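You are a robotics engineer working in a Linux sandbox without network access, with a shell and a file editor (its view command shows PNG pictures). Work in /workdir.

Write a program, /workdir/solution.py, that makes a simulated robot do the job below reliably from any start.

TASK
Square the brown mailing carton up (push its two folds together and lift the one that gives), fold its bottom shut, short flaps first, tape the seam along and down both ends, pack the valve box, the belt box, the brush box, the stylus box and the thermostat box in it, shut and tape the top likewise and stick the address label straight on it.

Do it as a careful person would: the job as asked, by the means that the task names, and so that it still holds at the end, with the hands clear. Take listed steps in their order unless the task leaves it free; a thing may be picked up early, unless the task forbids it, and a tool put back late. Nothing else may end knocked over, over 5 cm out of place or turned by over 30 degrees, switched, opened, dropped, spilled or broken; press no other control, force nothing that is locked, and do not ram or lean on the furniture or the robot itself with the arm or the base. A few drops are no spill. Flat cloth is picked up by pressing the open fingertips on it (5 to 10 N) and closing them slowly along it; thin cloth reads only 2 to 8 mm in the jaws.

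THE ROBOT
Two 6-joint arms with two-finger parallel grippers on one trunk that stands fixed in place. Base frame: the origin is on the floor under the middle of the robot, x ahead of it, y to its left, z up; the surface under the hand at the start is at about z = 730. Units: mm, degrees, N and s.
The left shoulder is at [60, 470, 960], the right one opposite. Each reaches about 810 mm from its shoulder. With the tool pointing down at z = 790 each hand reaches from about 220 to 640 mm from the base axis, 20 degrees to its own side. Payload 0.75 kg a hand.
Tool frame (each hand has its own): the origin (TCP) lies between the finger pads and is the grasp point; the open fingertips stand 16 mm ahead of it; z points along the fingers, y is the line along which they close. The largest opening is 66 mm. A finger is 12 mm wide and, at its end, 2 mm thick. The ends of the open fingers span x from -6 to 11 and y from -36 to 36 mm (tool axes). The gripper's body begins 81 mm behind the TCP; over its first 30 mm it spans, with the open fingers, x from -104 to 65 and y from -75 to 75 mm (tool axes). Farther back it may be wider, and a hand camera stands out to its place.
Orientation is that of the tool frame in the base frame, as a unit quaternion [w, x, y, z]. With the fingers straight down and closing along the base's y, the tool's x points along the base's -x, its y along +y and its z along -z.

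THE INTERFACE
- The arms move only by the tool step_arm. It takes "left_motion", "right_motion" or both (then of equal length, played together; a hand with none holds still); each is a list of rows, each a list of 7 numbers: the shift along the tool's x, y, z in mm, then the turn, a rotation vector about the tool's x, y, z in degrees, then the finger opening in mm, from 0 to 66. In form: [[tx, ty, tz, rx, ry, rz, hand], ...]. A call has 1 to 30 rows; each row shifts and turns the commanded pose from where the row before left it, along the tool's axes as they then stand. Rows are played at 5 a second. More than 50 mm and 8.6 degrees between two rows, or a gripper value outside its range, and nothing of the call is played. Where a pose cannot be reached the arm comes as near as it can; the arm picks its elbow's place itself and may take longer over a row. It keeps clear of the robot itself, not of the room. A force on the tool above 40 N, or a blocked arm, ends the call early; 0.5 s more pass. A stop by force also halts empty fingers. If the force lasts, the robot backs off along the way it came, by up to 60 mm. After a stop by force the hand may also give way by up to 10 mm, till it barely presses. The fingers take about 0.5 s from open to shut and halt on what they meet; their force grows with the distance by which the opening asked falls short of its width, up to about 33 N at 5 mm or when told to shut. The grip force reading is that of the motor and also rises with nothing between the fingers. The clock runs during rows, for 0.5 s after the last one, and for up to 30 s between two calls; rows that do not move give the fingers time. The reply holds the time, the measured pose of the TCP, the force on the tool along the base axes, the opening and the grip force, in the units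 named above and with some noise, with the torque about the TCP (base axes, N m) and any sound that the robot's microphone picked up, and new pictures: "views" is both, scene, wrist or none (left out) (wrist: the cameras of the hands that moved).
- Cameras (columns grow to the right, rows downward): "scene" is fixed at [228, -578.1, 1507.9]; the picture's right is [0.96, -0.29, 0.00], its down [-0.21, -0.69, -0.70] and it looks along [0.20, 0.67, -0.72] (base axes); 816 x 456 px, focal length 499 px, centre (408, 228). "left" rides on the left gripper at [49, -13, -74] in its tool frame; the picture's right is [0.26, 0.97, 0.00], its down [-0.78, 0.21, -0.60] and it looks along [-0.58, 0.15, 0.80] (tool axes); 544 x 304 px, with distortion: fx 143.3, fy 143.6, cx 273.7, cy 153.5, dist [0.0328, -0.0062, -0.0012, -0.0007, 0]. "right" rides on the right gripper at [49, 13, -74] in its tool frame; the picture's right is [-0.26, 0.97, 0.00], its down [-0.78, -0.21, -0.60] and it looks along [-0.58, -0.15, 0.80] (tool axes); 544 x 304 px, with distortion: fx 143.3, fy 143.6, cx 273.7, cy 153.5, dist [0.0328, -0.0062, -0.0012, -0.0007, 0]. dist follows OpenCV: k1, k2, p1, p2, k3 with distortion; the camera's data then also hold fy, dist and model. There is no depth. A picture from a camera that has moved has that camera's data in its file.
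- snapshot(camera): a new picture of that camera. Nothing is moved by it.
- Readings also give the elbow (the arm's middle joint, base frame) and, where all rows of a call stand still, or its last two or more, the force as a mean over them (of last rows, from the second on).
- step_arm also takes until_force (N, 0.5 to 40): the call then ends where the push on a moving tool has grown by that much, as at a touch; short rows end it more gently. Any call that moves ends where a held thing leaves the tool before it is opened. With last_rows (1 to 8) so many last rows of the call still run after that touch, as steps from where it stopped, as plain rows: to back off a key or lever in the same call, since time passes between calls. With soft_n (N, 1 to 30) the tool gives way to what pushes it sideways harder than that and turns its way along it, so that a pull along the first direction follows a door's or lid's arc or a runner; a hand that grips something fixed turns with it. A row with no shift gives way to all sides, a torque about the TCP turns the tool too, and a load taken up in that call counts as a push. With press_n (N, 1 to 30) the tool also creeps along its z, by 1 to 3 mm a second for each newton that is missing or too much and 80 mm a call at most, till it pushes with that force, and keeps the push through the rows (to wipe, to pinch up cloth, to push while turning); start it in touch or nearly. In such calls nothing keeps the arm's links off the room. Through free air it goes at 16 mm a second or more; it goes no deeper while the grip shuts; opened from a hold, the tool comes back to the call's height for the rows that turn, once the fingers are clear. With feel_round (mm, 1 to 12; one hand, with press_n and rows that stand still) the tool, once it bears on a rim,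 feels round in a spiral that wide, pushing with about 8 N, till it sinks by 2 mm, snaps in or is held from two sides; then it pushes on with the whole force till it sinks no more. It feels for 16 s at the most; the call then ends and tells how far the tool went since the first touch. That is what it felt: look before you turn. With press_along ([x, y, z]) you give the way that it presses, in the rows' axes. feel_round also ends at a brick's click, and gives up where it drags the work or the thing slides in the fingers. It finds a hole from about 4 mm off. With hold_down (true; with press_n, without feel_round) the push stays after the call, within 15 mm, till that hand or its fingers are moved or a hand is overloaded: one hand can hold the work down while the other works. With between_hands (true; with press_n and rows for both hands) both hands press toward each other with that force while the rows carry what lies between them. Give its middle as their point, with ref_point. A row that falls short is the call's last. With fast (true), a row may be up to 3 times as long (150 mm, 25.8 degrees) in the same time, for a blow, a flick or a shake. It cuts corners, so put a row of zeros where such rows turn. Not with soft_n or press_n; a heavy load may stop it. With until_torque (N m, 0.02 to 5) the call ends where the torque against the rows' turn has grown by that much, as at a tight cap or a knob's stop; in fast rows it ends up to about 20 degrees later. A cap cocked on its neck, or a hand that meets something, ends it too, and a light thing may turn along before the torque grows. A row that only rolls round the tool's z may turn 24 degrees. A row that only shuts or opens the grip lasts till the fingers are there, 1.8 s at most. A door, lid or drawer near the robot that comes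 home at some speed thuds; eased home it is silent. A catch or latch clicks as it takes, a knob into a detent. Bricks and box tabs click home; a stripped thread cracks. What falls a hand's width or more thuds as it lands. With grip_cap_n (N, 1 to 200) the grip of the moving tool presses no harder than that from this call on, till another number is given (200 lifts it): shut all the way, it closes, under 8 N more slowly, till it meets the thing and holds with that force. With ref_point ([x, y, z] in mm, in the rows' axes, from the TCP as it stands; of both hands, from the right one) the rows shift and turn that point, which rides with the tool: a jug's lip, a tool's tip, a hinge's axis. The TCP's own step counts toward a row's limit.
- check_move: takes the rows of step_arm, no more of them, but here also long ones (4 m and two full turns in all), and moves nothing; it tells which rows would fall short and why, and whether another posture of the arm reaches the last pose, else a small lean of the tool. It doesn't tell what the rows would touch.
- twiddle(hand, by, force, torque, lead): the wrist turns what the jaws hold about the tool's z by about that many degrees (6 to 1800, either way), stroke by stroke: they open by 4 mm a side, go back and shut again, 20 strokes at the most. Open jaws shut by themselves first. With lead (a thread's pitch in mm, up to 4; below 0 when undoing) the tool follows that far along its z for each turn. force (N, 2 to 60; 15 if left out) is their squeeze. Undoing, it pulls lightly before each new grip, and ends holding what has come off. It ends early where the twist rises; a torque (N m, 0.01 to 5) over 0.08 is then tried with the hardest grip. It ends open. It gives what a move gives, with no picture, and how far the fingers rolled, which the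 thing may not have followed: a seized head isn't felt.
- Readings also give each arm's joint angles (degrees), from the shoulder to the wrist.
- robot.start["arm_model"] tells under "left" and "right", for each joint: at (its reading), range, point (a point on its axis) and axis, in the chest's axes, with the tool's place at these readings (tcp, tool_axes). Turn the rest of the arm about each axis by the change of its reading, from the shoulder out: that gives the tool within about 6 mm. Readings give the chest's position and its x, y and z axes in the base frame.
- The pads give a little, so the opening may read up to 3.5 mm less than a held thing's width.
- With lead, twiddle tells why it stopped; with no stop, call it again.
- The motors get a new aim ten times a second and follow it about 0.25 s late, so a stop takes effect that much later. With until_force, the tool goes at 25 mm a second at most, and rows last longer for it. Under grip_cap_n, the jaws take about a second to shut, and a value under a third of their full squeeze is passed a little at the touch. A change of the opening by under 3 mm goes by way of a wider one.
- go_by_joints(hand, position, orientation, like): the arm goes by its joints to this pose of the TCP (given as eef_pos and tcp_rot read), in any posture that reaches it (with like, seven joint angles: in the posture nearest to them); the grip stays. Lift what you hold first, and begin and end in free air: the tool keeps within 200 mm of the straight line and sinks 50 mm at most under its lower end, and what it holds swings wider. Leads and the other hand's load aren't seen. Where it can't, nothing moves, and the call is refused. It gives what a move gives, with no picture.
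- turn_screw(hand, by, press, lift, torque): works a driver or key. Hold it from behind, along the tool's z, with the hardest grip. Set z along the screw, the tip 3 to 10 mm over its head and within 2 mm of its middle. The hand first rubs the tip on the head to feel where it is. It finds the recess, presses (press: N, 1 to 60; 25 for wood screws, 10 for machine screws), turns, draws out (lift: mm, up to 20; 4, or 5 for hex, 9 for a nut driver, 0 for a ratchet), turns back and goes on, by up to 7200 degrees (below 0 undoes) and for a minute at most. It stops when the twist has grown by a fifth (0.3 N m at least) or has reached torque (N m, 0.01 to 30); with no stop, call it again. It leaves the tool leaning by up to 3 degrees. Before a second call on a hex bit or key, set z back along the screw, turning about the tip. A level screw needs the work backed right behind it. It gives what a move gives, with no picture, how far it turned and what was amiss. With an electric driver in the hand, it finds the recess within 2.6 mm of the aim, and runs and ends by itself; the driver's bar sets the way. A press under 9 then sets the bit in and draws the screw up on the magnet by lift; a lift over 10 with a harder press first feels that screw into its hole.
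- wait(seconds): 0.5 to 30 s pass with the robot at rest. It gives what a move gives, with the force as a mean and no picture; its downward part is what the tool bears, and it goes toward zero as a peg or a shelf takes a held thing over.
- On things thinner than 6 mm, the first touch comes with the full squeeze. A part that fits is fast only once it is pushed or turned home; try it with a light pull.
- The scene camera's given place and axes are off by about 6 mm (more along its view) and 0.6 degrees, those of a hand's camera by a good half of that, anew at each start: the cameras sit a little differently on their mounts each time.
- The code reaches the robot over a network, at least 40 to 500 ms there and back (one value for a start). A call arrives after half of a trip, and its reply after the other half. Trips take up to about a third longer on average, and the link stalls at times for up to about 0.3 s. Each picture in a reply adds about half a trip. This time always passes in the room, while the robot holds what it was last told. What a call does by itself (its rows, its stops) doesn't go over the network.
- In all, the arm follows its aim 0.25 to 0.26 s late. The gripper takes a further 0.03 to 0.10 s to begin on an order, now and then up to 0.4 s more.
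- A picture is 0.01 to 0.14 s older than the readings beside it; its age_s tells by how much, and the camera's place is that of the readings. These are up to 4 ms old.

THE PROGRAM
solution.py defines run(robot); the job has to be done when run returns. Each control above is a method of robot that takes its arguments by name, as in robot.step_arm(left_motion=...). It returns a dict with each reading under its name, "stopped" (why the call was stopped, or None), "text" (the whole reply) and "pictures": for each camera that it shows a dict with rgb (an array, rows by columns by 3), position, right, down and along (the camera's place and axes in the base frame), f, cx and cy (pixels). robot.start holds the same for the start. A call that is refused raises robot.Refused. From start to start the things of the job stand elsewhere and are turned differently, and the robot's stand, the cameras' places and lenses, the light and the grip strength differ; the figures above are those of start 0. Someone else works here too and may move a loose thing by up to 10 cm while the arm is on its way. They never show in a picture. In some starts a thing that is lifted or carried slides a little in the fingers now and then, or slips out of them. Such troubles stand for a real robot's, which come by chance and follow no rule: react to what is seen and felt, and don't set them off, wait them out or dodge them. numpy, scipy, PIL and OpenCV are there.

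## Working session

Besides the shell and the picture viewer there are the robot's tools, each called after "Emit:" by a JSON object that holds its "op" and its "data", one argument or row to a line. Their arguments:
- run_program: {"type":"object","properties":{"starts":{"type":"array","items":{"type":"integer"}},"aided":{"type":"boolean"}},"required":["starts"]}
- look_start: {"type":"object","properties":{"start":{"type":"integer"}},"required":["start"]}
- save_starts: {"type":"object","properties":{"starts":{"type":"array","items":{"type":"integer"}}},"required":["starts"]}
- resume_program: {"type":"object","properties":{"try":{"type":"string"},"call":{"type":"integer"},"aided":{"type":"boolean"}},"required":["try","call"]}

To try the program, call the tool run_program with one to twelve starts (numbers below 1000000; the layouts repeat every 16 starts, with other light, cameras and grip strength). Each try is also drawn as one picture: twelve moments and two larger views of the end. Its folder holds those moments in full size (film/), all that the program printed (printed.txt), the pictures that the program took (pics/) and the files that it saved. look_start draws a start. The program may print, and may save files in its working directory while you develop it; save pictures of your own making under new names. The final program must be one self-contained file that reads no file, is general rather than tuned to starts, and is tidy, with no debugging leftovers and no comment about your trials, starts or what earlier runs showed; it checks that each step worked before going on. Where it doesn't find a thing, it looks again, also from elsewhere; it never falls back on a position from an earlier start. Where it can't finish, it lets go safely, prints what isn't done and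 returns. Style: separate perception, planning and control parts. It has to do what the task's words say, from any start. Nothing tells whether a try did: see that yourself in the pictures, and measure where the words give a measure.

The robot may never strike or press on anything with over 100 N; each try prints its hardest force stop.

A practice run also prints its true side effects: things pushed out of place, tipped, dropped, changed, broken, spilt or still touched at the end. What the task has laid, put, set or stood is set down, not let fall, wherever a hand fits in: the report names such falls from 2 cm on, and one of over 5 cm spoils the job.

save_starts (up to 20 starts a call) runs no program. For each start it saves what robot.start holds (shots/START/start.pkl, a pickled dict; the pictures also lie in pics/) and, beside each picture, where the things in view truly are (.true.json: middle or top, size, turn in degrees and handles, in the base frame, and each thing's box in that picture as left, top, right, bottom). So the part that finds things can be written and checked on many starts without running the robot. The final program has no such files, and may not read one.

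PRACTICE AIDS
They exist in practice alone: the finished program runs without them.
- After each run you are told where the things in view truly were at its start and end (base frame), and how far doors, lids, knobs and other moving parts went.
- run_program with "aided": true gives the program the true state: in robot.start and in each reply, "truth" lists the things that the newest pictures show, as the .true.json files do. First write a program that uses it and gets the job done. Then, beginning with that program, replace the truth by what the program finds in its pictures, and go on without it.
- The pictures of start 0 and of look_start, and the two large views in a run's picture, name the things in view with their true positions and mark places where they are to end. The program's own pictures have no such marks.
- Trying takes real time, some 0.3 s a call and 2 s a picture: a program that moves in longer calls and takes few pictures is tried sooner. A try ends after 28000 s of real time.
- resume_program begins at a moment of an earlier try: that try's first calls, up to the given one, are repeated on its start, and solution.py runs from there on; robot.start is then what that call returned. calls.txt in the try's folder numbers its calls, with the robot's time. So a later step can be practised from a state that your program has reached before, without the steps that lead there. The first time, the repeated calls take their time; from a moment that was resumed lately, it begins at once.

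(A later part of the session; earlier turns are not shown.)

Emit:
{"op": "run_program", "data": {
  "starts": [18,20,25,28,19,21,22,24],
  "aided": true
}}

```text
start 18: the program ran to its end; ended at 463 s after 252 calls; force stops 0; side effects: order back bottom is still touched; order front bottom is still touched; picture: runs/065_start18/film.png
truly, at the start (base frame, mm): brown mailing carton middle [327.0, -16.0, 732.0], turned -93.0 degrees; valve box middle [292.0, 283.0, 758.0], turned 178.0 degrees; brown mailing carton inside top [283.0, -14.0, 813.0], turned -93.0 degrees; belt box middle [287.0, 400.0, 751.0], turned 178.0 degrees; brush box middle [415.0, 282.0, 753.0], turned 178.0 degrees; stylus box middle [387.0, 400.0, 750.0], turned 178.0 degrees; thermostat box middle [471.0, 382.0, 755.0], turned 178.0 degrees; address label middle [509.0, -280.0, 805.0], turned -90.0 degrees; brown mailing carton left wall middle [329.0, 14.0, 738.0], turned to 2.0 degrees (shut 90.0, open 0.0); brown mailing carton left bottom flap middle [241.0, 18.0, 738.0], turned to 0.0 degrees (shut 90.0, open 0.0); brown mailing carton front bottom flap middle [236.0, -11.0, 732.0], turned to 0.0 degrees (shut 90.0, open 0.0); brown mailing carton left top flap middle [416.0, 9.0, 738.0], turned to 0.0 degrees (shut 90.0, open 0.0); brown mailing carton back wall middle [318.0, -176.0, 741.0], turned to 178.0 degrees (shut 90.0, open 0.0); brown mailing carton back bottom flap middle [227.0, -171.0, 741.0], turned to 0.0 degrees (shut 90.0, open 0.0); order board middle [373.0, 346.0, 734.0], turned 88.0 degrees; brown mailing carton front top flap middle [418.0, -22.0, 732.0], turned to 0.0 degrees (shut 90.0, open 0.0)
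truly, at the end (base frame, mm): brown mailing carton middle [325.0, -71.0, 861.0], turned -55.0 degrees; valve box middle [292.0, 283.0, 758.0], turned 178.0 degrees; brown mailing carton inside top [393.0, -25.0, 906.0], turned -55.0 degrees; belt box middle [287.0, 400.0, 751.0], turned 178.0 degrees; brush box middle [415.0, 282.0, 753.0], turned 178.0 degrees; stylus box middle [387.0, 400.0, 750.0], turned 178.0 degrees; thermostat box middle [471.0, 382.0, 755.0], turned 178.0 degrees; address label middle [509.0, -280.0, 805.0], turned -90.0 degrees; brown mailing carton left bottom flap middle [353.0, 31.0, 905.0], turned to 95.1 degrees (shut 90.0, open 0.0); brown mailing carton front bottom flap middle [359.0, -48.0, 912.0], turned to 90.4 degrees (shut 90.0, open 0.0); brown mailing carton back bottom flap middle [430.0, -7.0, 912.0], turned to 90.4 degrees (shut 90.0, open 0.0); brown mailing carton left wall middle [331.0, 65.0, 861.0], turned to 87.6 degrees (shut 90.0, open 0.0); brown mailing carton back wall middle [464.0, 16.0, 861.0], turned to 92.4 degrees (shut 90.0, open 0.0); brown mailing carton right bottom flap middle [436.0, -85.0, 906.0], turned to 93.5 degrees (shut 90.0, open 0.0); red tape gun middle [501.0, -443.0, 787.0], turned -88.0 degrees; brown mailing carton left top flap middle [331.0, 65.0, 774.0], turned to -0.0 degrees (shut 90.0, open 0.0)
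truly, parts that move: brown mailing carton left wall turns from 90 (shut) to 0 (open) degrees: 2 at the start, 2 to 135 on the way, 87.6 at the end; brown mailing carton left bottom flap turns from 90 (shut) to 0 (open) degrees: 0 at the start, 0 to 157.2 on the way, 95.1 at the end; brown mailing carton front bottom flap turns from 90 (shut) to 0 (open) degrees: 0 at the start, -50.2 to 90.7 on the way, 90.4 at the end; brown mailing carton left top flap turns from 90 (shut) to 0 (open) degrees: 0 at the start, 0 to 0 on the way, -0 at the end; brown mailing carton back wall turns from 90 (shut) to 0 (open) degrees: 178 at the start, 45 to 178 on the way, 92.4 at the end; brown mailing carton back bottom flap turns from 90 (shut) to 0 (open) degrees: 0 at the start, -51.6 to 90.4 on the way, 90.4 at the end; brown mailing carton front top flap turns from 90 (shut) to 0 (open) degrees: 0 at the start, -1.4 to 0.3 on the way, -0.4 at the end; brown mailing carton back top flap turns from 90 (shut) to 0 (open) degrees: 0 at the start, 0 to 1.6 on the way, 1.2 at the end
trouble 151 stopped in row 1 (right hand): the held thing left the tool; the commanded pose is now the
trouble 182 it has been moved
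trouble 214 it has been moved
trouble 251 it has been moved

start 20: the program ran to its end; ended at 991 s after 522 calls; force stops 2, the hardest at 41 N; side effects: order left top is still touched; order back top is still touched; picture: runs/065_start20/film.png
truly, at the start (base frame, mm): brown mailing carton middle [361.0, 42.0, 732.0], turned -97.0 degrees; valve box middle [292.0, 395.0, 758.0], turned 121.0 degrees; brown mailing carton inside top [317.0, 47.0, 813.0], turned -97.0 degrees; belt box middle [387.0, 463.0, 751.0], turned 121.0 degrees; brush box middle [359.0, 292.0, 753.0], turned 121.0 degrees; stylus box middle [442.0, 380.0, 750.0], turned 121.0 degrees; thermostat box middle [473.0, 300.0, 755.0], turned 121.0 degrees; address label middle [559.0, -280.0, 805.0], turned -90.0 degrees; order board middle [389.0, 362.0, 734.0], turned 31.0 degrees; brown mailing carton back bottom flap middle [250.0, -105.0, 741.0], turned to 0.0 degrees (shut 90.0, open 0.0); brown mailing carton back wall middle [341.0, -117.0, 741.0], turned to 178.0 degrees (shut 90.0, open 0.0); brown mailing carton front bottom flap middle [271.0, 53.0, 732.0], turned to 0.0 degrees (shut 90.0, open 0.0); brown mailing carton left bottom flap middle [278.0, 83.0, 738.0], turned to 0.0 degrees (shut 90.0, open 0.0); brown mailing carton right bottom flap middle [250.0, -136.0, 735.0], turned to -0.0 degrees (shut 90.0, open 0.0); brown mailing carton left wall middle [365.0, 71.0, 738.0], turned to 2.0 degrees (shut 90.0, open 0.0); brown mailing carton right wall middle [337.0, -147.0, 735.0], turned to 2.0 degrees (shut 90.0, open 0.0)
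truly, at the end (base frame, mm): brown mailing carton middle [407.0, 45.0, 782.0], turned -85.0 degrees; valve box middle [354.0, 94.0, 756.0], turned 99.0 degrees; brown mailing carton inside top [326.0, 38.0, 738.0], turned -85.0 degrees; belt box middle [361.0, -18.0, 749.0], turned -84.0 degrees; brush box middle [282.0, 92.0, 751.0], turned 96.0 degrees; stylus box middle [299.0, -35.0, 748.0], turned -85.0 degrees; thermostat box middle [294.0, 29.0, 749.0], turned 7.0 degrees; address label middle [559.0, -280.0, 805.0], turned -90.0 degrees; brown mailing carton left top flap middle [320.0, 111.0, 809.0], turned to 119.0 degrees (shut 90.0, open 0.0); brown mailing carton right top flap middle [331.0, -37.0, 830.0], turned to 88.8 degrees (shut 90.0, open 0.0); brown mailing carton left wall middle [316.0, 146.0, 782.0], turned to 87.7 degrees (shut 90.0, open 0.0); brown mailing carton right wall middle [335.0, -77.0, 782.0], turned to 87.7 degrees (shut 90.0, open 0.0); brown mailing carton left bottom flap middle [321.0, 106.0, 735.0], turned to 89.7 degrees (shut 90.0, open 0.0); brown mailing carton front bottom flap middle [367.0, 41.0, 732.0], turned to 90.0 degrees (shut 90.0, open 0.0); brown mailing carton front top flap middle [437.0, 47.0, 860.0], turned to -48.1 degrees (shut 90.0, open 0.0); brown mailing carton back top flap middle [258.0, 25.0, 871.0], turned to 19.0 degrees (shut 90.0, open 0.0)
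truly, parts that move: brown mailing carton back bottom flap turns from 90 (shut) to 0 (open) degrees: 0 at the start, -56.9 to 90.4 on the way, 90 at the end; brown mailing carton back wall turns from 90 (shut) to 0 (open) degrees: 178 at the start, 45 to 178 on the way, 92.3 at the end; brown mailing carton front bottom flap turns from 90 (shut) to 0 (open) degrees: 0 at the start, -50.4 to 90.5 on the way, 90 at the end; brown mailing carton left bottom flap turns from 90 (shut) to 0 (open) degrees: 0 at the start, 0 to 157.3 on the way, 89.7 at the end; brown mailing carton right bottom flap turns from 90 (shut) to 0 (open) degrees: -0 at the start, -0 to 152.4 on the way, 89.7 at the end; brown mailing carton left wall turns from 90 (shut) to 0 (open) degrees: 2 at the start, 2 to 135 on the way, 87.7 at the end; brown mailing carton right wall turns from 90 (shut) to 0 (open) degrees: 2 at the start, 2 to 135 on the way, 87.7 at the end; brown mailing carton left top flap turns from 90 (shut) to 0 (open) degrees: 0 at the start, 0 to 130.8 on the way, 119 at the end
trouble 211 the tape does not cover the seam and its ends
trouble 426 stopped in row 23 (left hand): the force on the tool passed its limit at 41 N (the reading
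trouble 453 a long flap does not go down
trouble 521 stopped in row 20 (right hand): the force on the tool passed its limit at 40 N (the readin

start 25: the program ran to its end; ended at 587 s after 301 calls; force stops 4, the hardest at 54 N; side effects: none; picture: runs/065_start25/film.png
truly, at the start (base frame, mm): brown mailing carton middle [390.0, 55.0, 732.0], turned -90.0 degrees; valve box middle [315.0, 469.0, 758.0], turned 87.0 degrees; brown mailing carton inside top [345.0, 55.0, 813.0], turned -90.0 degrees; belt box middle [431.0, 474.0, 751.0], turned 87.0 degrees; brush box middle [313.0, 346.0, 753.0], turned 87.0 degrees; stylus box middle [431.0, 373.0, 750.0], turned 87.0 degrees; thermostat box middle [412.0, 290.0, 755.0], turned 87.0 degrees; address label middle [559.0, -280.0, 805.0], turned -90.0 degrees; brown mailing carton front bottom flap middle [299.0, 55.0, 732.0], turned to 0.0 degrees (shut 90.0, open 0.0); brown mailing carton left bottom flap middle [303.0, 85.0, 738.0], turned to 0.0 degrees (shut 90.0, open 0.0); brown mailing carton back bottom flap middle [299.0, -105.0, 741.0], turned to 0.0 degrees (shut 90.0, open 0.0); brown mailing carton left wall middle [390.0, 85.0, 738.0], turned to 2.0 degrees (shut 90.0, open 0.0); brown mailing carton back wall middle [390.0, -105.0, 741.0], turned to 178.0 degrees (shut 90.0, open 0.0); brown mailing carton right bottom flap middle [303.0, -135.0, 735.0], turned to -0.0 degrees (shut 90.0, open 0.0); brown mailing carton right wall middle [390.0, -135.0, 735.0], turned to 2.0 degrees (shut 90.0, open 0.0); order board middle [377.0, 388.0, 734.0], turned -3.0 degrees
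truly, at the end (base frame, mm): brown mailing carton middle [419.0, 51.0, 782.0], turned -82.0 degrees; valve box middle [367.0, 89.0, 756.0], turned -82.0 degrees; brown mailing carton inside top [338.0, 40.0, 738.0], turned -82.0 degrees; belt box middle [431.0, 474.0, 751.0], turned 87.0 degrees; brush box middle [313.0, 346.0, 753.0], turned 87.0 degrees; stylus box middle [431.0, 373.0, 750.0], turned 87.0 degrees; thermostat box middle [412.0, 290.0, 755.0], turned 87.0 degrees; address label middle [559.0, -280.0, 805.0], turned -90.0 degrees; order board middle [377.0, 388.0, 734.0], turned -3.0 degrees; brown mailing carton right top flap middle [353.0, -73.0, 870.0], turned to 1.2 degrees (shut 90.0, open 0.0); brown mailing carton back top flap middle [227.0, 18.0, 859.0], turned to -49.9 degrees (shut 90.0, open 0.0); brown mailing carton right wall middle [353.0, -74.0, 782.0], turned to 87.6 degrees (shut 90.0, open 0.0); brown mailing carton left top flap middle [323.0, 147.0, 870.0], turned to 0.0 degrees (shut 90.0, open 0.0); brown mailing carton back wall middle [258.0, 23.0, 782.0], turned to 92.4 degrees (shut 90.0, open 0.0); brown mailing carton front top flap middle [451.0, 55.0, 857.0], turned to -53.0 degrees (shut 90.0, open 0.0); brown mailing carton left wall middle [323.0, 147.0, 782.0], turned to 87.6 degrees (shut 90.0, open 0.0)
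truly, parts that move: brown mailing carton front bottom flap turns from 90 (shut) to 0 (open) degrees: 0 at the start, -54.4 to 90.6 on the way, 90.3 at the end; brown mailing carton left bottom flap turns from 90 (shut) to 0 (open) degrees: 0 at the start, 0 to 157.4 on the way, 90 at the end; brown mailing carton back bottom flap turns from 90 (shut) to 0 (open) degrees: 0 at the start, -61.9 to 90.4 on the way, 90.1 at the end; brown mailing carton left wall turns from 90 (shut) to 0 (open) degrees: 2 at the start, 2 to 96.7 on the way, 87.6 at the end; brown mailing carton back wall turns from 90 (shut) to 0 (open) degrees: 178 at the start, 45 to 178 on the way, 92.4 at the end; brown mailing carton right bottom flap turns from 90 (shut) to 0 (open) degrees: -0 at the start, -0 to 154.3 on the way, 90.1 at the end; brown mailing carton right wall turns from 90 (shut) to 0 (open) degrees: 2 at the start, 2 to 135 on the way, 87.6 at the end; brown mailing carton left top flap turns from 90 (shut) to 0 (open) degrees: 0 at the start, 0 to 0 on the way, 0 at the end
trouble 228 stopped in row 12 (right hand): the force on the tool passed its limit at 54 N (the readin
trouble 282 stopped in row 13 (left hand): the force on the tool passed its limit at 40 N (the reading
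trouble 291 stopped in row 13 (left hand): the force on the tool passed its limit at 40 N (the reading
trouble 300 stopped in row 13 (left hand): the force on the tool passed its limit at 40 N (the reading

start 28: the program ran to its end; ended at 1270 s after 633 calls; force stops 1, the hardest at 40 N; side effects: order back top is still touched; order front top is still touched; picture: runs/065_start28/film.png
truly, at the start (base frame, mm): brown mailing carton middle [310.0, 18.0, 732.0], turned -94.0 degrees; valve box middle [422.0, 444.0, 758.0], turned 11.0 degrees; brown mailing carton inside top [266.0, 21.0, 813.0], turned -94.0 degrees; belt box middle [453.0, 332.0, 751.0], turned 11.0 degrees; brush box middle [302.0, 418.0, 753.0], turned 11.0 degrees; stylus box middle [356.0, 309.0, 750.0], turned 11.0 degrees; thermostat box middle [270.0, 308.0, 755.0], turned 11.0 degrees; address label middle [492.0, -262.0, 805.0], turned -95.0 degrees; brown mailing carton left wall middle [312.0, 48.0, 738.0], turned to 2.0 degrees (shut 90.0, open 0.0); brown mailing carton left bottom flap middle [225.0, 54.0, 738.0], turned to 0.0 degrees (shut 90.0, open 0.0); brown mailing carton front bottom flap middle [219.0, 24.0, 732.0], turned to 0.0 degrees (shut 90.0, open 0.0); brown mailing carton left top flap middle [399.0, 43.0, 738.0], turned to 0.0 degrees (shut 90.0, open 0.0); brown mailing carton front top flap middle [401.0, 12.0, 732.0], turned to 0.0 degrees (shut 90.0, open 0.0); brown mailing carton back wall middle [300.0, -141.0, 741.0], turned to 178.0 degrees (shut 90.0, open 0.0); order board middle [357.0, 365.0, 734.0], turned -79.0 degrees; brown mailing carton back bottom flap middle [209.0, -135.0, 741.0], turned to 0.0 degrees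 (shut 90.0, open 0.0)
truly, at the end (base frame, mm): brown mailing carton middle [422.0, 94.0, 782.0], turned -84.0 degrees; valve box middle [373.0, 138.0, 756.0], turned -84.0 degrees; belt box middle [385.0, 31.0, 749.0], turned 96.0 degrees; address label middle [492.0, -262.0, 805.0], turned -95.0 degrees; brown mailing carton front top flap middle [403.0, 92.0, 868.0], turned to 29.1 degrees (shut 90.0, open 0.0); brown mailing carton back top flap middle [301.0, 76.0, 833.0], turned to 90.3 degrees (shut 90.0, open 0.0); brown mailing carton right top flap middle [348.0, 12.0, 829.0], turned to 90.1 degrees (shut 90.0, open 0.0); brown mailing carton back wall middle [260.0, 72.0, 782.0], turned to 91.6 degrees (shut 90.0, open 0.0); brown mailing carton left top flap middle [334.0, 154.0, 829.0], turned to 90.0 degrees (shut 90.0, open 0.0); brown mailing carton right wall middle [354.0, -29.0, 782.0], turned to 88.4 degrees (shut 90.0, open 0.0); brown mailing carton front bottom flap middle [382.0, 89.0, 732.0], turned to 90.0 degrees (shut 90.0, open 0.0); brown mailing carton left bottom flap middle [334.0, 153.0, 735.0], turned to 89.8 degrees (shut 90.0, open 0.0); brown mailing carton left wall middle [329.0, 194.0, 782.0], turned to 88.4 degrees (shut 90.0, open 0.0); order board middle [357.0, 365.0, 734.0], turned -79.0 degrees; red t-shirt middle [646.0, 273.0, 760.0]; carton leaflet middle [706.0, -93.0, 863.0], turned -91.0 degrees
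truly, parts that move: brown mailing carton left wall turns from 90 (shut) to 0 (open) degrees: 2 at the start, 2 to 100.1 on the way, 88.4 at the end; brown mailing carton left bottom flap turns from 90 (shut) to 0 (open) degrees: 0 at the start, 0 to 157.2 on the way, 89.8 at the end; brown mailing carton front bottom flap turns from 90 (shut) to 0 (open) degrees: 0 at the start, -41.5 to 90.6 on the way, 90 at the end; brown mailing carton left top flap turns from 90 (shut) to 0 (open) degrees: 0 at the start, 0 to 130.8 on the way, 90 at the end; brown mailing carton front top flap turns from 90 (shut) to 0 (open) degrees: 0 at the start, -90.6 to 33.9 on the way, 29.1 at the end; brown mailing carton back wall turns from 90 (shut) to 0 (open) degrees: 178 at the start, 45 to 178 on the way, 91.6 at the end; brown mailing carton back bottom flap turns from 90 (shut) to 0 (open) degrees: 0 at the start, -63.1 to 90.4 on the way, 90 at the end; brown mailing carton right bottom flap turns from 90 (shut) to 0 (open) degrees: -0 at the start, -0 to 153.8 on the way, 89.7 at the end
trouble 411 a long flap does not go down
trouble 453 a long flap does not go down
trouble 531 stopped in row 19 (right hand): the force on the tool passed its limit at 40 N (the readin
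trouble 632 a long flap does not go down

start 19: the program ran to its end; ended at 1040 s after 563 calls; force stops 3, the hardest at 53 N; side effects: order back top is still touched; order front top is still touched; picture: runs/065_start19/film.png
truly, at the start (base frame, mm): brown mailing carton middle [374.0, -16.0, 732.0], turned -67.0 degrees; valve box middle [319.0, 285.0, 758.0], turned -175.0 degrees; brown mailing carton inside top [333.0, -34.0, 813.0], turned -67.0 degrees; belt box middle [299.0, 400.0, 751.0], turned -175.0 degrees; brush box middle [441.0, 300.0, 753.0], turned -175.0 degrees; stylus box middle [398.0, 414.0, 750.0], turned -175.0 degrees; thermostat box middle [483.0, 406.0, 755.0], turned -175.0 degrees; address label middle [550.0, -310.0, 805.0], turned -97.0 degrees; brown mailing carton left wall middle [362.0, 11.0, 738.0], turned to 2.0 degrees (shut 90.0, open 0.0); brown mailing carton left bottom flap middle [282.0, -23.0, 738.0], turned to 0.0 degrees (shut 90.0, open 0.0); brown mailing carton front bottom flap middle [290.0, -52.0, 732.0], turned to 0.0 degrees (shut 90.0, open 0.0); brown mailing carton left top flap middle [442.0, 46.0, 738.0], turned to 0.0 degrees (shut 90.0, open 0.0); brown mailing carton front top flap middle [458.0, 20.0, 732.0], turned to 0.0 degrees (shut 90.0, open 0.0); brown mailing carton back wall middle [437.0, -163.0, 741.0], turned to 178.0 degrees (shut 90.0, open 0.0); brown mailing carton back bottom flap middle [353.0, -199.0, 741.0], turned to 0.0 degrees (shut 90.0, open 0.0); order board middle [391.0, 358.0, 734.0], turned 95.0 degrees
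truly, at the end (base frame, mm): brown mailing carton middle [442.0, 87.0, 782.0], turned -80.0 degrees; valve box middle [384.0, 129.0, 756.0], turned 99.0 degrees; belt box middle [402.0, 26.0, 749.0], turned -78.0 degrees; address label middle [550.0, -310.0, 805.0], turned -97.0 degrees; brown mailing carton back top flap middle [322.0, 59.0, 833.0], turned to 90.3 degrees (shut 90.0, open 0.0); brown mailing carton front top flap middle [420.0, 83.0, 867.0], turned to 32.9 degrees (shut 90.0, open 0.0); brown mailing carton right top flap middle [373.0, -1.0, 829.0], turned to 90.0 degrees (shut 90.0, open 0.0); brown mailing carton back wall middle [282.0, 52.0, 782.0], turned to 92.3 degrees (shut 90.0, open 0.0); brown mailing carton left top flap middle [351.0, 140.0, 829.0], turned to 90.0 degrees (shut 90.0, open 0.0); brown mailing carton right wall middle [381.0, -41.0, 782.0], turned to 87.7 degrees (shut 90.0, open 0.0); brown mailing carton front bottom flap middle [402.0, 80.0, 732.0], turned to 90.0 degrees (shut 90.0, open 0.0); brown mailing carton left bottom flap middle [351.0, 140.0, 735.0], turned to 89.8 degrees (shut 90.0, open 0.0); brown mailing carton left wall middle [342.0, 180.0, 782.0], turned to 87.7 degrees (shut 90.0, open 0.0); order board middle [391.0, 358.0, 734.0], turned 95.0 degrees; red t-shirt middle [696.0, 223.0, 760.0]; carton leaflet middle [755.0, -109.0, 863.0], turned -93.0 degrees
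truly, parts that move: brown mailing carton left wall turns from 90 (shut) to 0 (open) degrees: 2 at the start, 2 to 135 on the way, 87.7 at the end; brown mailing carton left bottom flap turns from 90 (shut) to 0 (open) degrees: 0 at the start, 0 to 156.9 on the way, 89.8 at the end; brown mailing carton front bottom flap turns from 90 (shut) to 0 (open) degrees: 0 at the start, -49.1 to 90.6 on the way, 90 at the end; brown mailing carton left top flap turns from 90 (shut) to 0 (open) degrees: 0 at the start, 0 to 130.9 on the way, 90 at the end; brown mailing carton front top flap turns from 90 (shut) to 0 (open) degrees: 0 at the start, -91.5 to 34.1 on the way, 32.9 at the end; brown mailing carton back wall turns from 90 (shut) to 0 (open) degrees: 178 at the start, 45 to 178 on the way, 92.3 at the end; brown mailing carton back bottom flap turns from 90 (shut) to 0 (open) degrees: 0 at the start, -57.6 to 90.4 on the way, 90 at the end; brown mailing carton right bottom flap turns from 90 (shut) to 0 (open) degrees: -0 at the start, -0 to 153.3 on the way, 89.7 at the end
trouble 404 stopped in row 23 (left hand): the force on the tool passed its limit at 51 N (the reading
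trouble 430 stopped in row 23 (left hand): the force on the tool passed its limit at 52 N (the reading
trouble 522 stopped in row 23 (left hand): the force on the tool passed its limit at 53 N (the reading
trouble 562 a long flap does not go down

start 21: the program ran to its end; ended at 971 s after 556 calls; force stops 1, the hardest at 41 N; side effects: order front top is still touched; order back top is still touched; picture: runs/065_start21/film.png
truly, at the start (base frame, mm): brown mailing carton middle [367.0, -19.0, 732.0], turned -81.0 degrees; valve box middle [282.0, 302.0, 758.0], turned 172.0 degrees; brown mailing carton inside top [323.0, -25.0, 813.0], turned -81.0 degrees; belt box middle [288.0, 419.0, 751.0], turned 172.0 degrees; brush box middle [404.0, 289.0, 753.0], turned 172.0 degrees; stylus box middle [388.0, 410.0, 750.0], turned 172.0 degrees; thermostat box middle [469.0, 383.0, 755.0], turned 172.0 degrees; address label middle [559.0, -330.0, 805.0], turned -90.0 degrees; order board middle [368.0, 357.0, 734.0], turned 82.0 degrees; brown mailing carton left bottom flap middle [276.0, -2.0, 738.0], turned to 0.0 degrees (shut 90.0, open 0.0); brown mailing carton front bottom flap middle [277.0, -32.0, 732.0], turned to 0.0 degrees (shut 90.0, open 0.0); brown mailing carton left wall middle [363.0, 11.0, 738.0], turned to 2.0 degrees (shut 90.0, open 0.0); brown mailing carton back bottom flap middle [301.0, -190.0, 741.0], turned to 0.0 degrees (shut 90.0, open 0.0); brown mailing carton back wall middle [391.0, -177.0, 741.0], turned to 178.0 degrees (shut 90.0, open 0.0); brown mailing carton left top flap middle [449.0, 24.0, 738.0], turned to 0.0 degrees (shut 90.0, open 0.0); brown mailing carton front top flap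 middle [457.0, -5.0, 732.0], turned to 0.0 degrees (shut 90.0, open 0.0)
truly, at the end (base frame, mm): brown mailing carton middle [426.0, 6.0, 782.0], turned -51.0 degrees; address label middle [559.0, -330.0, 805.0], turned -90.0 degrees; brown mailing carton left top flap middle [320.0, 8.0, 830.0], turned to 89.1 degrees (shut 90.0, open 0.0); brown mailing carton front top flap middle [397.0, -18.0, 849.0], turned to 66.3 degrees (shut 90.0, open 0.0); brown mailing carton back top flap middle [333.0, -78.0, 844.0], turned to 73.8 degrees (shut 90.0, open 0.0); brown mailing carton left wall middle [293.0, 38.0, 782.0], turned to 87.7 degrees (shut 90.0, open 0.0); brown mailing carton right top flap middle [409.0, -104.0, 830.0], turned to 89.3 degrees (shut 90.0, open 0.0); brown mailing carton back wall middle [303.0, -103.0, 782.0], turned to 92.3 degrees (shut 90.0, open 0.0); order board middle [368.0, 357.0, 734.0], turned 82.0 degrees; red t-shirt middle [696.0, 223.0, 760.0]; carton leaflet middle [758.0, -128.0, 863.0], turned -87.0 degrees; label feeder middle [585.0, -330.0, 767.0], turned -90.0 degrees
truly, parts that move: brown mailing carton left bottom flap turns from 90 (shut) to 0 (open) degrees: 0 at the start, 0 to 157.1 on the way, 89.8 at the end; brown mailing carton front bottom flap turns from 90 (shut) to 0 (open) degrees: 0 at the start, -49.7 to 90.7 on the way, 90.1 at the end; brown mailing carton left wall turns from 90 (shut) to 0 (open) degrees: 2 at the start, 2 to 96 on the way, 87.7 at the end; brown mailing carton back bottom flap turns from 90 (shut) to 0 (open) degrees: 0 at the start, -57.1 to 90.4 on the way, 90 at the end; brown mailing carton back wall turns from 90 (shut) to 0 (open) degrees: 178 at the start, 45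 to 178 on the way, 92.3 at the end; brown mailing carton left top flap turns from 90 (shut) to 0 (open) degrees: 0 at the start, 0 to 130.7 on the way, 89.1 at the end; brown mailing carton front top flap turns from 90 (shut) to 0 (open) degrees: 0 at the start, -96.4 to 90.3 on the way, 66.3 at the end; brown mailing carton back top flap turns from 90 (shut) to 0 (open) degrees: 0 at the start, -96.9 to 90.3 on the way, 73.8 at the end
trouble 58 stopped in row 7 (right hand): the force on the tool passed its limit at 41 N (the reading
trouble 87 stopped in row 23 (right hand): the arm was blocked (hand on something outside); the comma
trouble 532 the tape does not cover the seam and its ends
trouble 555 a long flap does not lie flat

start 22: the program ran to its end; ended at 1171 s after 503 calls; force stops 2, the hardest at 53 N; side effects: order back top is still touched; order front top is still touched; picture: runs/065_start22/film.png
truly, at the start (base frame, mm): brown mailing carton middle [406.0, 33.0, 732.0], turned -68.0 degrees; valve box middle [353.0, 308.0, 758.0], turned 168.0 degrees; brown mailing carton inside top [364.0, 16.0, 813.0], turned -68.0 degrees; belt box middle [367.0, 423.0, 751.0], turned 168.0 degrees; brush box middle [474.0, 286.0, 753.0], turned 168.0 degrees; stylus box middle [466.0, 407.0, 750.0], turned 168.0 degrees; thermostat box middle [545.0, 375.0, 755.0], turned 168.0 degrees; address label middle [609.0, -280.0, 805.0], turned -90.0 degrees; brown mailing carton left bottom flap middle [313.0, 28.0, 738.0], turned to 0.0 degrees (shut 90.0, open 0.0); brown mailing carton front bottom flap middle [321.0, -1.0, 732.0], turned to 0.0 degrees (shut 90.0, open 0.0); brown mailing carton back bottom flap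 middle [382.0, -149.0, 741.0], turned to 0.0 degrees (shut 90.0, open 0.0); brown mailing carton left wall middle [394.0, 61.0, 738.0], turned to 2.0 degrees (shut 90.0, open 0.0); order board middle [443.0, 356.0, 734.0], turned 78.0 degrees; brown mailing carton right bottom flap middle [397.0, -176.0, 735.0], turned to -0.0 degrees (shut 90.0, open 0.0); brown mailing carton back wall middle [466.0, -115.0, 741.0], turned to 178.0 degrees (shut 90.0, open 0.0); brown mailing carton left top flap middle [475.0, 94.0, 738.0], turned to 0.0 degrees (shut 90.0, open 0.0)
truly, at the end (base frame, mm): brown mailing carton middle [444.0, 87.0, 782.0], turned -76.0 degrees; valve box middle [390.0, 122.0, 756.0], turned 104.0 degrees; belt box middle [411.0, 22.0, 749.0], turned -72.0 degrees; address label middle [609.0, -280.0, 805.0], turned -90.0 degrees; brown mailing carton back top flap middle [326.0, 52.0, 833.0], turned to 90.1 degrees (shut 90.0, open 0.0); brown mailing carton front top flap middle [420.0, 81.0, 865.0], turned to 37.6 degrees (shut 90.0, open 0.0); brown mailing carton right top flap middle [382.0, -5.0, 829.0], turned to 89.9 degrees (shut 90.0, open 0.0); brown mailing carton back wall middle [287.0, 42.0, 782.0], turned to 92.2 degrees (shut 90.0, open 0.0); brown mailing carton left top flap middle [350.0, 134.0, 829.0], turned to 89.9 degrees (shut 90.0, open 0.0); brown mailing carton right wall middle [393.0, -44.0, 782.0], turned to 87.8 degrees (shut 90.0, open 0.0); brown mailing carton front bottom flap middle [405.0, 77.0, 732.0], turned to 90.0 degrees (shut 90.0, open 0.0); brown mailing carton left wall middle [338.0, 173.0, 782.0], turned to 87.8 degrees (shut 90.0, open 0.0); brown mailing carton left bottom flap middle [350.0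, 134.0, 735.0], turned to 89.8 degrees (shut 90.0, open 0.0); order board middle [443.0, 356.0, 734.0], turned 78.0 degrees; red t-shirt middle [746.0, 273.0, 760.0]; carton leaflet middle [814.0, -69.0, 863.0], turned -88.0 degrees
truly, parts that move: brown mailing carton left bottom flap turns from 90 (shut) to 0 (open) degrees: 0 at the start, 0 to 156.5 on the way, 89.8 at the end; brown mailing carton front bottom flap turns from 90 (shut) to 0 (open) degrees: 0 at the start, -55.7 to 90.7 on the way, 90 at the end; brown mailing carton back bottom flap turns from 90 (shut) to 0 (open) degrees: 0 at the start, -60.5 to 90.4 on the way, 90 at the end; brown mailing carton left wall turns from 90 (shut) to 0 (open) degrees: 2 at the start, 2 to 135 on the way, 87.8 at the end; brown mailing carton right bottom flap turns from 90 (shut) to 0 (open) degrees: -0 at the start, -0 to 154.2 on the way, 89.7 at the end; brown mailing carton back wall turns from 90 (shut) to 0 (open) degrees: 178 at the start, 45 to 178 on the way, 92.2 at the end; brown mailing carton left top flap turns from 90 (shut) to 0 (open) degrees: 0 at the start, 0 to 130.9 on the way, 89.9 at the end; brown mailing carton front top flap turns from 90 (shut) to 0 (open) degrees: 0 at the start, -91.7 to 64.4 on the way, 37.6 at the end
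trouble 358 a long flap does not go down
trouble 398 stopped in row 23 (left hand): the force on the tool passed its limit at 53 N (the reading
trouble 475 a long flap does not go down
trouble 502 stopped in row 23 (left hand): the force on the tool passed its limit at 48 N (the reading

start 24: the program ran to its end; ended at 875 s after 423 calls; force stops 0; side effects: none; picture: runs/065_start24/film.png
truly, at the start (base frame, mm): brown mailing carton middle [406.0, 18.0, 732.0], turned -87.0 degrees; valve box middle [535.0, 421.0, 758.0], turned 2.0 degrees; brown mailing carton inside top [362.0, 16.0, 813.0], turned -87.0 degrees; belt box middle [549.0, 306.0, 751.0], turned 2.0 degrees; brush box middle [412.0, 413.0, 753.0], turned 2.0 degrees; stylus box middle [449.0, 297.0, 750.0], turned 2.0 degrees; thermostat box middle [365.0, 309.0, 755.0], turned 2.0 degrees; address label middle [597.0, -277.0, 805.0], turned -92.0 degrees; order board middle [459.0, 353.0, 734.0], turned -88.0 degrees; brown mailing carton front bottom flap middle [315.0, 13.0, 732.0], turned to 0.0 degrees (shut 90.0, open 0.0); brown mailing carton left bottom flap middle [317.0, 43.0, 738.0], turned to 0.0 degrees (shut 90.0, open 0.0); brown mailing carton back bottom flap middle [325.0, -147.0, 741.0], turned to 0.0 degrees (shut 90.0, open 0.0); brown mailing carton right bottom flap middle [330.0, -177.0, 735.0], turned to -0.0 degrees (shut 90.0, open 0.0); brown mailing carton left wall middle [404.0, 48.0, 738.0], turned to 2.0 degrees (shut 90.0, open 0.0); brown mailing carton back wall middle [416.0, -141.0, 741.0], turned to 178.0 degrees (shut 90.0, open 0.0); brown mailing carton right wall middle [418.0, -171.0, 735.0], turned to 2.0 degrees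 (shut 90.0, open 0.0)
truly, at the end (base frame, mm): brown mailing carton middle [330.0, -83.0, 861.0], turned -52.0 degrees; valve box middle [535.0, 421.0, 758.0], turned 2.0 degrees; brown mailing carton inside top [395.0, -33.0, 906.0], turned -52.0 degrees; belt box middle [549.0, 306.0, 751.0], turned 2.0 degrees; brush box middle [412.0, 413.0, 753.0], turned 2.0 degrees; stylus box middle [449.0, 297.0, 750.0], turned 2.0 degrees; thermostat box middle [365.0, 309.0, 755.0], turned 2.0 degrees; address label middle [597.0, -277.0, 805.0], turned -92.0 degrees; brown mailing carton left bottom flap middle [352.0, 20.0, 904.0], turned to 95.6 degrees (shut 90.0, open 0.0); brown mailing carton right bottom flap middle [441.0, -91.0, 906.0], turned to 93.4 degrees (shut 90.0, open 0.0); brown mailing carton left wall middle [328.0, 53.0, 861.0], turned to 87.6 degrees (shut 90.0, open 0.0); brown mailing carton right wall middle [465.0, -124.0, 861.0], turned to 87.6 degrees (shut 90.0, open 0.0); brown mailing carton back bottom flap middle [431.0, -13.0, 912.0], turned to 90.4 degrees (shut 90.0, open 0.0); brown mailing carton front bottom flap middle [362.0, -58.0, 912.0], turned to 90.4 degrees (shut 90.0, open 0.0); brown mailing carton back wall middle [463.0, 12.0, 861.0], turned to 92.4 degrees (shut 90.0, open 0.0); brown mailing carton left top flap middle [328.0, 53.0, 774.0], turned to 0.1 degrees (shut 90.0, open 0.0)
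truly, parts that move: brown mailing carton front bottom flap turns from 90 (shut) to 0 (open) degrees: 0 at the start, -45.3 to 90.7 on the way, 90.4 at the end; brown mailing carton left bottom flap turns from 90 (shut) to 0 (open) degrees: 0 at the start, 0 to 157.9 on the way, 95.6 at the end; brown mailing carton back bottom flap turns from 90 (shut) to 0 (open) degrees: 0 at the start, -69.3 to 90.4 on the way, 90.4 at the end; brown mailing carton right bottom flap turns from 90 (shut) to 0 (open) degrees: -0 at the start, -0 to 154.4 on the way, 93.4 at the end; brown mailing carton left wall turns from 90 (shut) to 0 (open) degrees: 2 at the start, 2 to 100.1 on the way, 87.6 at the end; brown mailing carton back wall turns from 90 (shut) to 0 (open) degrees: 178 at the start, 45 to 178 on the way, 92.4 at the end; brown mailing carton right wall turns from 90 (shut) to 0 (open) degrees: 2 at the start, 2 to 135 on the way, 87.6 at the end; brown mailing carton left top flap turns from 90 (shut) to 0 (open) degrees: 0 at the start, 0 to 0.2 on the way, 0.1 at the end
trouble 74 stopped in row 22 (right hand): the arm was blocked (hand on something outside); the comma
trouble 269 the tape does not cover the seam and its ends
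trouble 346 the tape does not cover the seam and its ends
trouble 422 the tape does not cover the seam and its ends
```

```bash
cd /workdir; cat solution.py; for s in 18 19 20 21 22 24 25 28; do echo == $s; grep -A1 -E '^Trouble' runs/065_start$s/dev.txt | grep -v '^--' | cut -c1-150; done
```

```text
import sys; sys.path.insert(0,'/workdir/dev')
from full import *
run=runner(pics=('held','thermostat','c','e','long'),patience=3)
== 18
Trouble with "tape the bottom": stopped in row 1 (right hand): the held thing left the tool; the commanded pose is now the measured one
   at ['tape:188', 'take_gun:421', 'play:177'] call 151
Trouble with "tape the bottom": it has been moved
   at ['tape:188', 'take_gun:410', '<lambda>:188', 'last_look:100'] call 182
Trouble with "tape the bottom": it has been moved
   at ['tape:188', 'take_gun:410', '<lambda>:188', 'last_look:100'] call 214
Trouble with "tape the bottom": it has been moved
   at ['tape:188', 'take_gun:410', '<lambda>:188', 'last_look:100'] call 251
== 19
Trouble with "fold the long top flaps": stopped in row 23 (left hand): the force on the tool passed its limit at 51 N (the readings are from after the
   at ['fold_long:178'] call 404
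Trouble with "fold the long top flaps": stopped in row 23 (left hand): the force on the tool passed its limit at 52 N (the readings are from after the
   at ['fold_long:178'] call 430
Trouble with "fold the long top flaps": stopped in row 23 (left hand): the force on the tool passed its limit at 53 N (the readings are from after the
   at ['fold_long:178'] call 522
Trouble with "fold the long top flaps": a long flap does not go down
   at ['fold_long:178'] call 562
== 20
Trouble with "tape the bottom": the tape does not cover the seam and its ends
   at ['tape:195'] call 211
Trouble with "fold the long top flaps": stopped in row 23 (left hand): the force on the tool passed its limit at 41 N (the readings are from after the
   at ['fold_long:178'] call 426
Trouble with "fold the long top flaps": a long flap does not go down
   at ['fold_long:178'] call 453
Trouble with "fold the short top flaps": stopped in row 20 (right hand): the force on the tool passed its limit at 40 N (the readings are from after t
   at ['fold_short:169', 'fold_short_flaps:278', 'both:92', 'move:197', 'play:177'] call 521
== 21
Trouble with "square the carton up": stopped in row 7 (right hand): the force on the tool passed its limit at 41 N (the readings are from after the st
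   at ['square:132', 'square_up:159', 'move:197', 'play:177'] call 58
Trouble with "square the carton up": stopped in row 23 (right hand): the arm was blocked (hand on something outside); the commanded pose is now the me
   at ['square:132', 'square_up:168', 'move:197', 'play:177'] call 87
Trouble with "tape the top": the tape does not cover the seam and its ends
   at ['tape:195'] call 532
Trouble with "tape the top": a long flap does not lie flat
   at ['tape:186', 'check_shut:204'] call 555
== 22
Trouble with "fold the long top flaps": a long flap does not go down
   at ['fold_long:178'] call 358
Trouble with "fold the long top flaps": stopped in row 23 (left hand): the force on the tool passed its limit at 53 N (the readings are from after the
   at ['fold_long:178'] call 398
Trouble with "fold the long top flaps": a long flap does not go down
   at ['fold_long:178'] call 475
Trouble with "fold the long top flaps": stopped in row 23 (left hand): the force on the tool passed its limit at 48 N (the readings are from after the
   at ['fold_long:178'] call 502
== 24
Trouble with "square the carton up": stopped in row 22 (right hand): the arm was blocked (hand on something outside); the commanded pose is now the me
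   at ['square:132', 'square_up:168', 'move:197', 'play:177'] call 74
Trouble with "tape the bottom": the tape does not cover the seam and its ends
   at ['tape:195'] call 269
Trouble with "tape the bottom": the tape does not cover the seam and its ends
   at ['tape:195'] call 346
Trouble with "tape the bottom": the tape does not cover the seam and its ends
   at ['tape:195'] call 422
== 25
Trouble with "spread the long top flaps": stopped in row 12 (right hand): the force on the tool passed its limit at 54 N (the readings are from after 
   at ['flare:162', 'flare_long_flaps:257', 'both:92', 'move:197', 'play:177'] call 228
Trouble with "pack the belt box": stopped in row 13 (left hand): the force on the tool passed its limit at 40 N (the readings are from after the stop)
   at ['pack:220', 'pick:341', 'approach:56', 'travel:43', 'swing:214', 'play:177'] call 282
Trouble with "pack the belt box": stopped in row 13 (left hand): the force on the tool passed its limit at 40 N (the readings are from after the stop)
   at ['pack:220', 'pick:341', 'approach:56', 'travel:43', 'swing:214', 'play:177'] call 291
Trouble with "pack the belt box": stopped in row 13 (left hand): the force on the tool passed its limit at 40 N (the readings are from after the stop)
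   at ['pack:220', 'pick:341', 'approach:56', 'travel:43', 'swing:214', 'play:177'] call 300
== 28
Trouble with "fold the long top flaps": a long flap does not go down
   at ['fold_long:178'] call 411
Trouble with "fold the long top flaps": a long flap does not go down
   at ['fold_long:178'] call 453
Trouble with "fold the short top flaps": stopped in row 19 (right hand): the force on the tool passed its limit at 40 N (the readings are from after t
   at ['fold_short:169', 'fold_short_flaps:278', 'both:92', 'move:197', 'play:177'] call 531
Trouble with "fold the long top flaps": a long flap does not go down
   at ['fold_long:178'] call 632
```

```bash
cd /workdir; for s in 18 19 20 21 22 24 25 28; do echo == $s; grep -E -- '-- (press|slid|felt|touch|lift) ' runs/065_start$s/dev.txt | cut -c1-120 | head -7; done
```

```text
== 18
  46 -- felt 0.6 l dp [-1.  5.  1.] F [-6. 12. 14.] 60.6 r dp [-2. -1. -0.] F [-4. -2.  6.] 59.8
  47 -- touch l dp [-1.  5.  1.] F [-6. 11. 13.] 60.8 r dp [ 2. -0.  1.] F [-3. -4.  3.] 59.9
  48 -- lift l dp [3. 5. 1.] F [-4. 16. 12.] 59.9 r dp [2. 7. 5.] F [  2. -15.  -3.] 59.9
== 19
  45 -- press l dp [-1.  3.  2.] F [-4.  5. 11.] 0.1 r dp [1. 2. 6.] F [-7. -7. 18.] 0.0
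  47 -- slid l dp [-0. -0.  3.] F [-6.  9.  9.] 0.1 r dp [2. 3. 2.] F [4. 6. 5.] 0.0
  59 -- press l dp [-2. -1.  2.] F [-4.  6. 13.] 0.1 r dp [-1. -1.  6.] F [-7. -8. 22.] 0.0
  61 -- slid l dp [-2. -3.  2.] F [ 2. -3.  6.] 0.1 r dp [ 4. -2.  3.] F [8. 1. 1.] 0.0
  73 -- press l dp [-1.  1.  2.] F [-6.  7. 15.] 0.1 r dp [3. 1. 6.] F [-7. -7. 21.] 0.0
  75 -- slid l dp [-2. -2.  2.] F [-6.  7. 12.] 0.1 r dp [ 5. -4.  3.] F [7. 1. 1.] 0.0
  88 -- felt 1.8 l dp [-1.  4.  1.] F [-7. 11. 13.] 59.5 r dp [-4. -0.  1.] F [-6. -3. 14.] 59.2
== 20
  44 -- press l dp [1. 1. 2.] F [-4.  3. 10.] 0.0 r dp [2. 1. 6.] F [-1. -4. 17.] 0.2
  46 -- slid l dp [5. 0. 3.] F [-2.  7.  9.] 0.0 r dp [ 0. -0.  2.] F [4. 4. 2.] 0.2
  59 -- felt 1.7 l dp [-1.  3.  1.] F [-8. 11. 13.] 58.9 r dp [ 1. -0.  1.] F [-5. -3. 14.] 60.1
  60 -- touch l dp [-1.  3.  1.] F [-7. 13. 15.] 59.1 r dp [-0. -1. -0.] F [-3. -3.  2.] 59.8
  61 -- lift l dp [3. 3. 1.] F [-4. 17. 12.] 59.8 r dp [0. 9. 4.] F [  4. -14.  -5.] 59.8
== 21
  44 -- press l dp [1. 2. 2.] F [-2.  4. 11.] 0.0 r dp [ 2. -0.  5.] F [-3. -3. 16.] 0.0
  46 -- slid l dp [-2. -1.  2.] F [-4.  7.  9.] 0.0 r dp [ 3. -2.  2.] F [6. 4. 2.] 0.0
  57 -- felt -0.7 l dp [0. 4. 2.] F [-10.  12.  16.] 59.3 r dp [-4. -2. -2.] F [-7. -4. 11.] 59.5
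  84 -- felt -0.3 l dp [-0.  5.  1.] F [-8. 11. 13.] 59.5 r dp [-2.  0. -1.] F [-2. -3.  7.] 60.0
  85 -- touch l dp [-0.  5.  1.] F [-8. 10. 13.] 59.1 r dp [ 1. -2. -0.] F [-5. -7. 13.] 59.6
  86 -- lift l dp [4. 5. 1.] F [-3. 15.  9.] 60.1 r dp [0. 8. 3.] F [  3. -14.  -5.] 59.6
  109 -- press l dp [0. 2. 2.] F [-2.  2.  9.] 0.1 r dp [-3. -1.  5.] F [-8. -7. 17.] 0.0
== 22
  45 -- press l dp [-0.  2.  3.] F [-5.  4. 11.] 0.0 r dp [0. 2. 5.] F [-7. -6. 15.] 0.0
  47 -- slid l dp [-3. -2.  2.] F [-6.  6.  7.] 0.0 r dp [ 7. -1.  2.] F [8. 4. 3.] 0.0
  60 -- felt 0.4 l dp [-2.  3.  2.] F [-11.  14.  19.] 58.6 r dp [-3. -1. -1.] F [-6. -1.  9.] 60.3
  61 -- touch l dp [-1.  3.  2.] F [-11.  12.  20.] 58.7 r dp [-0. -1.  0.] F [-4. -2.  3.] 60.6
  62 -- lift l dp [2. 3. 2.] F [-3. 15. 14.] 60.1 r dp [1. 7. 3.] F [  5. -18.  -3.] 60.6
== 24
  44 -- press l dp [-1.  3.  2.] F [-6.  8. 13.] 0.2 r dp [-3. -0.  4.] F [-7. -5. 16.] 0.0
  46 -- slid l dp [4. 3. 2.] F [6. 0. 7.] 0.2 r dp [ 3. -1.  2.] F [7. 2. 4.] 0.0
  57 -- press l dp [0. 2. 2.] F [-3.  7. 10.] 0.2 r dp [-3. -2.  4.] F [-10. -11.  23.] 0.0
  59 -- slid l dp [3. 3. 2.] F [2. 1. 9.] 0.2 r dp [ 4. -1.  3.] F [7. 1. 3.] 0.0
  71 -- felt -1.0 l dp [1. 3. 2.] F [-10.  12.  19.] 58.1 r dp [-0.  1. -2.] F [-5. -2.  6.] 59.8
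  72 -- touch l dp [1. 3. 2.] F [-11.  14.  20.] 57.4 r dp [ 3. -1. -0.] F [-4. -4.  6.] 59.6
  73 -- lift l dp [5. 2. 2.] F [-2. 15. 16.] 60.1 r dp [2. 3. 1.] F [  0. -18.  -4.] 59.5
== 25
  45 -- press l dp [1. 0. 1.] F [-2.  1. 10.] 0.0 r dp [-1. -0.  6.] F [-7. -8. 21.] 0.3
  47 -- slid l dp [7. 3. 3.] F [-6. 11. 13.] 0.0 r dp [1. 3. 2.] F [1. 5. 5.] 0.3
  59 -- felt 0.3 l dp [-1.  6.  1.] F [-8. 11. 18.] 60.6 r dp [ 0. -1. -1.] F [-3. -2.  7.] 60.2
  60 -- touch l dp [-1.  6.  1.] F [-9. 11. 19.] 60.7 r dp [ 1. -1.  1.] F [-4. -4.  3.] 60.1
  61 -- lift l dp [4. 5. 1.] F [-3. 16. 15.] 60.1 r dp [2. 5. 3.] F [  1. -15.  -5.] 60.1
== 28
  44 -- press l dp [-1.  1.  2.] F [-2.  1.  8.] 0.2 r dp [-2. -1.  5.] F [-7. -8. 22.] 0.0
  46 -- slid l dp [1. 0. 2.] F [-4.  7.  6.] 0.2 r dp [2. 1. 2.] F [4. 6. 2.] 0.0
  59 -- felt 1.4 l dp [-1.  3.  1.] F [-9. 10. 14.] 59.3 r dp [0. 4. 0.] F [-2. -1.  4.] 59.8
  60 -- touch l dp [-1.  3.  1.] F [-9. 10. 15.] 58.9 r dp [0. 2. 0.] F [-4. -3.  3.] 59.8
  61 -- lift l dp [4. 5. 1.] F [-4. 17. 13.] 60.0 r dp [2. 6. 3.] F [  1. -18.  -4.] 59.8
```

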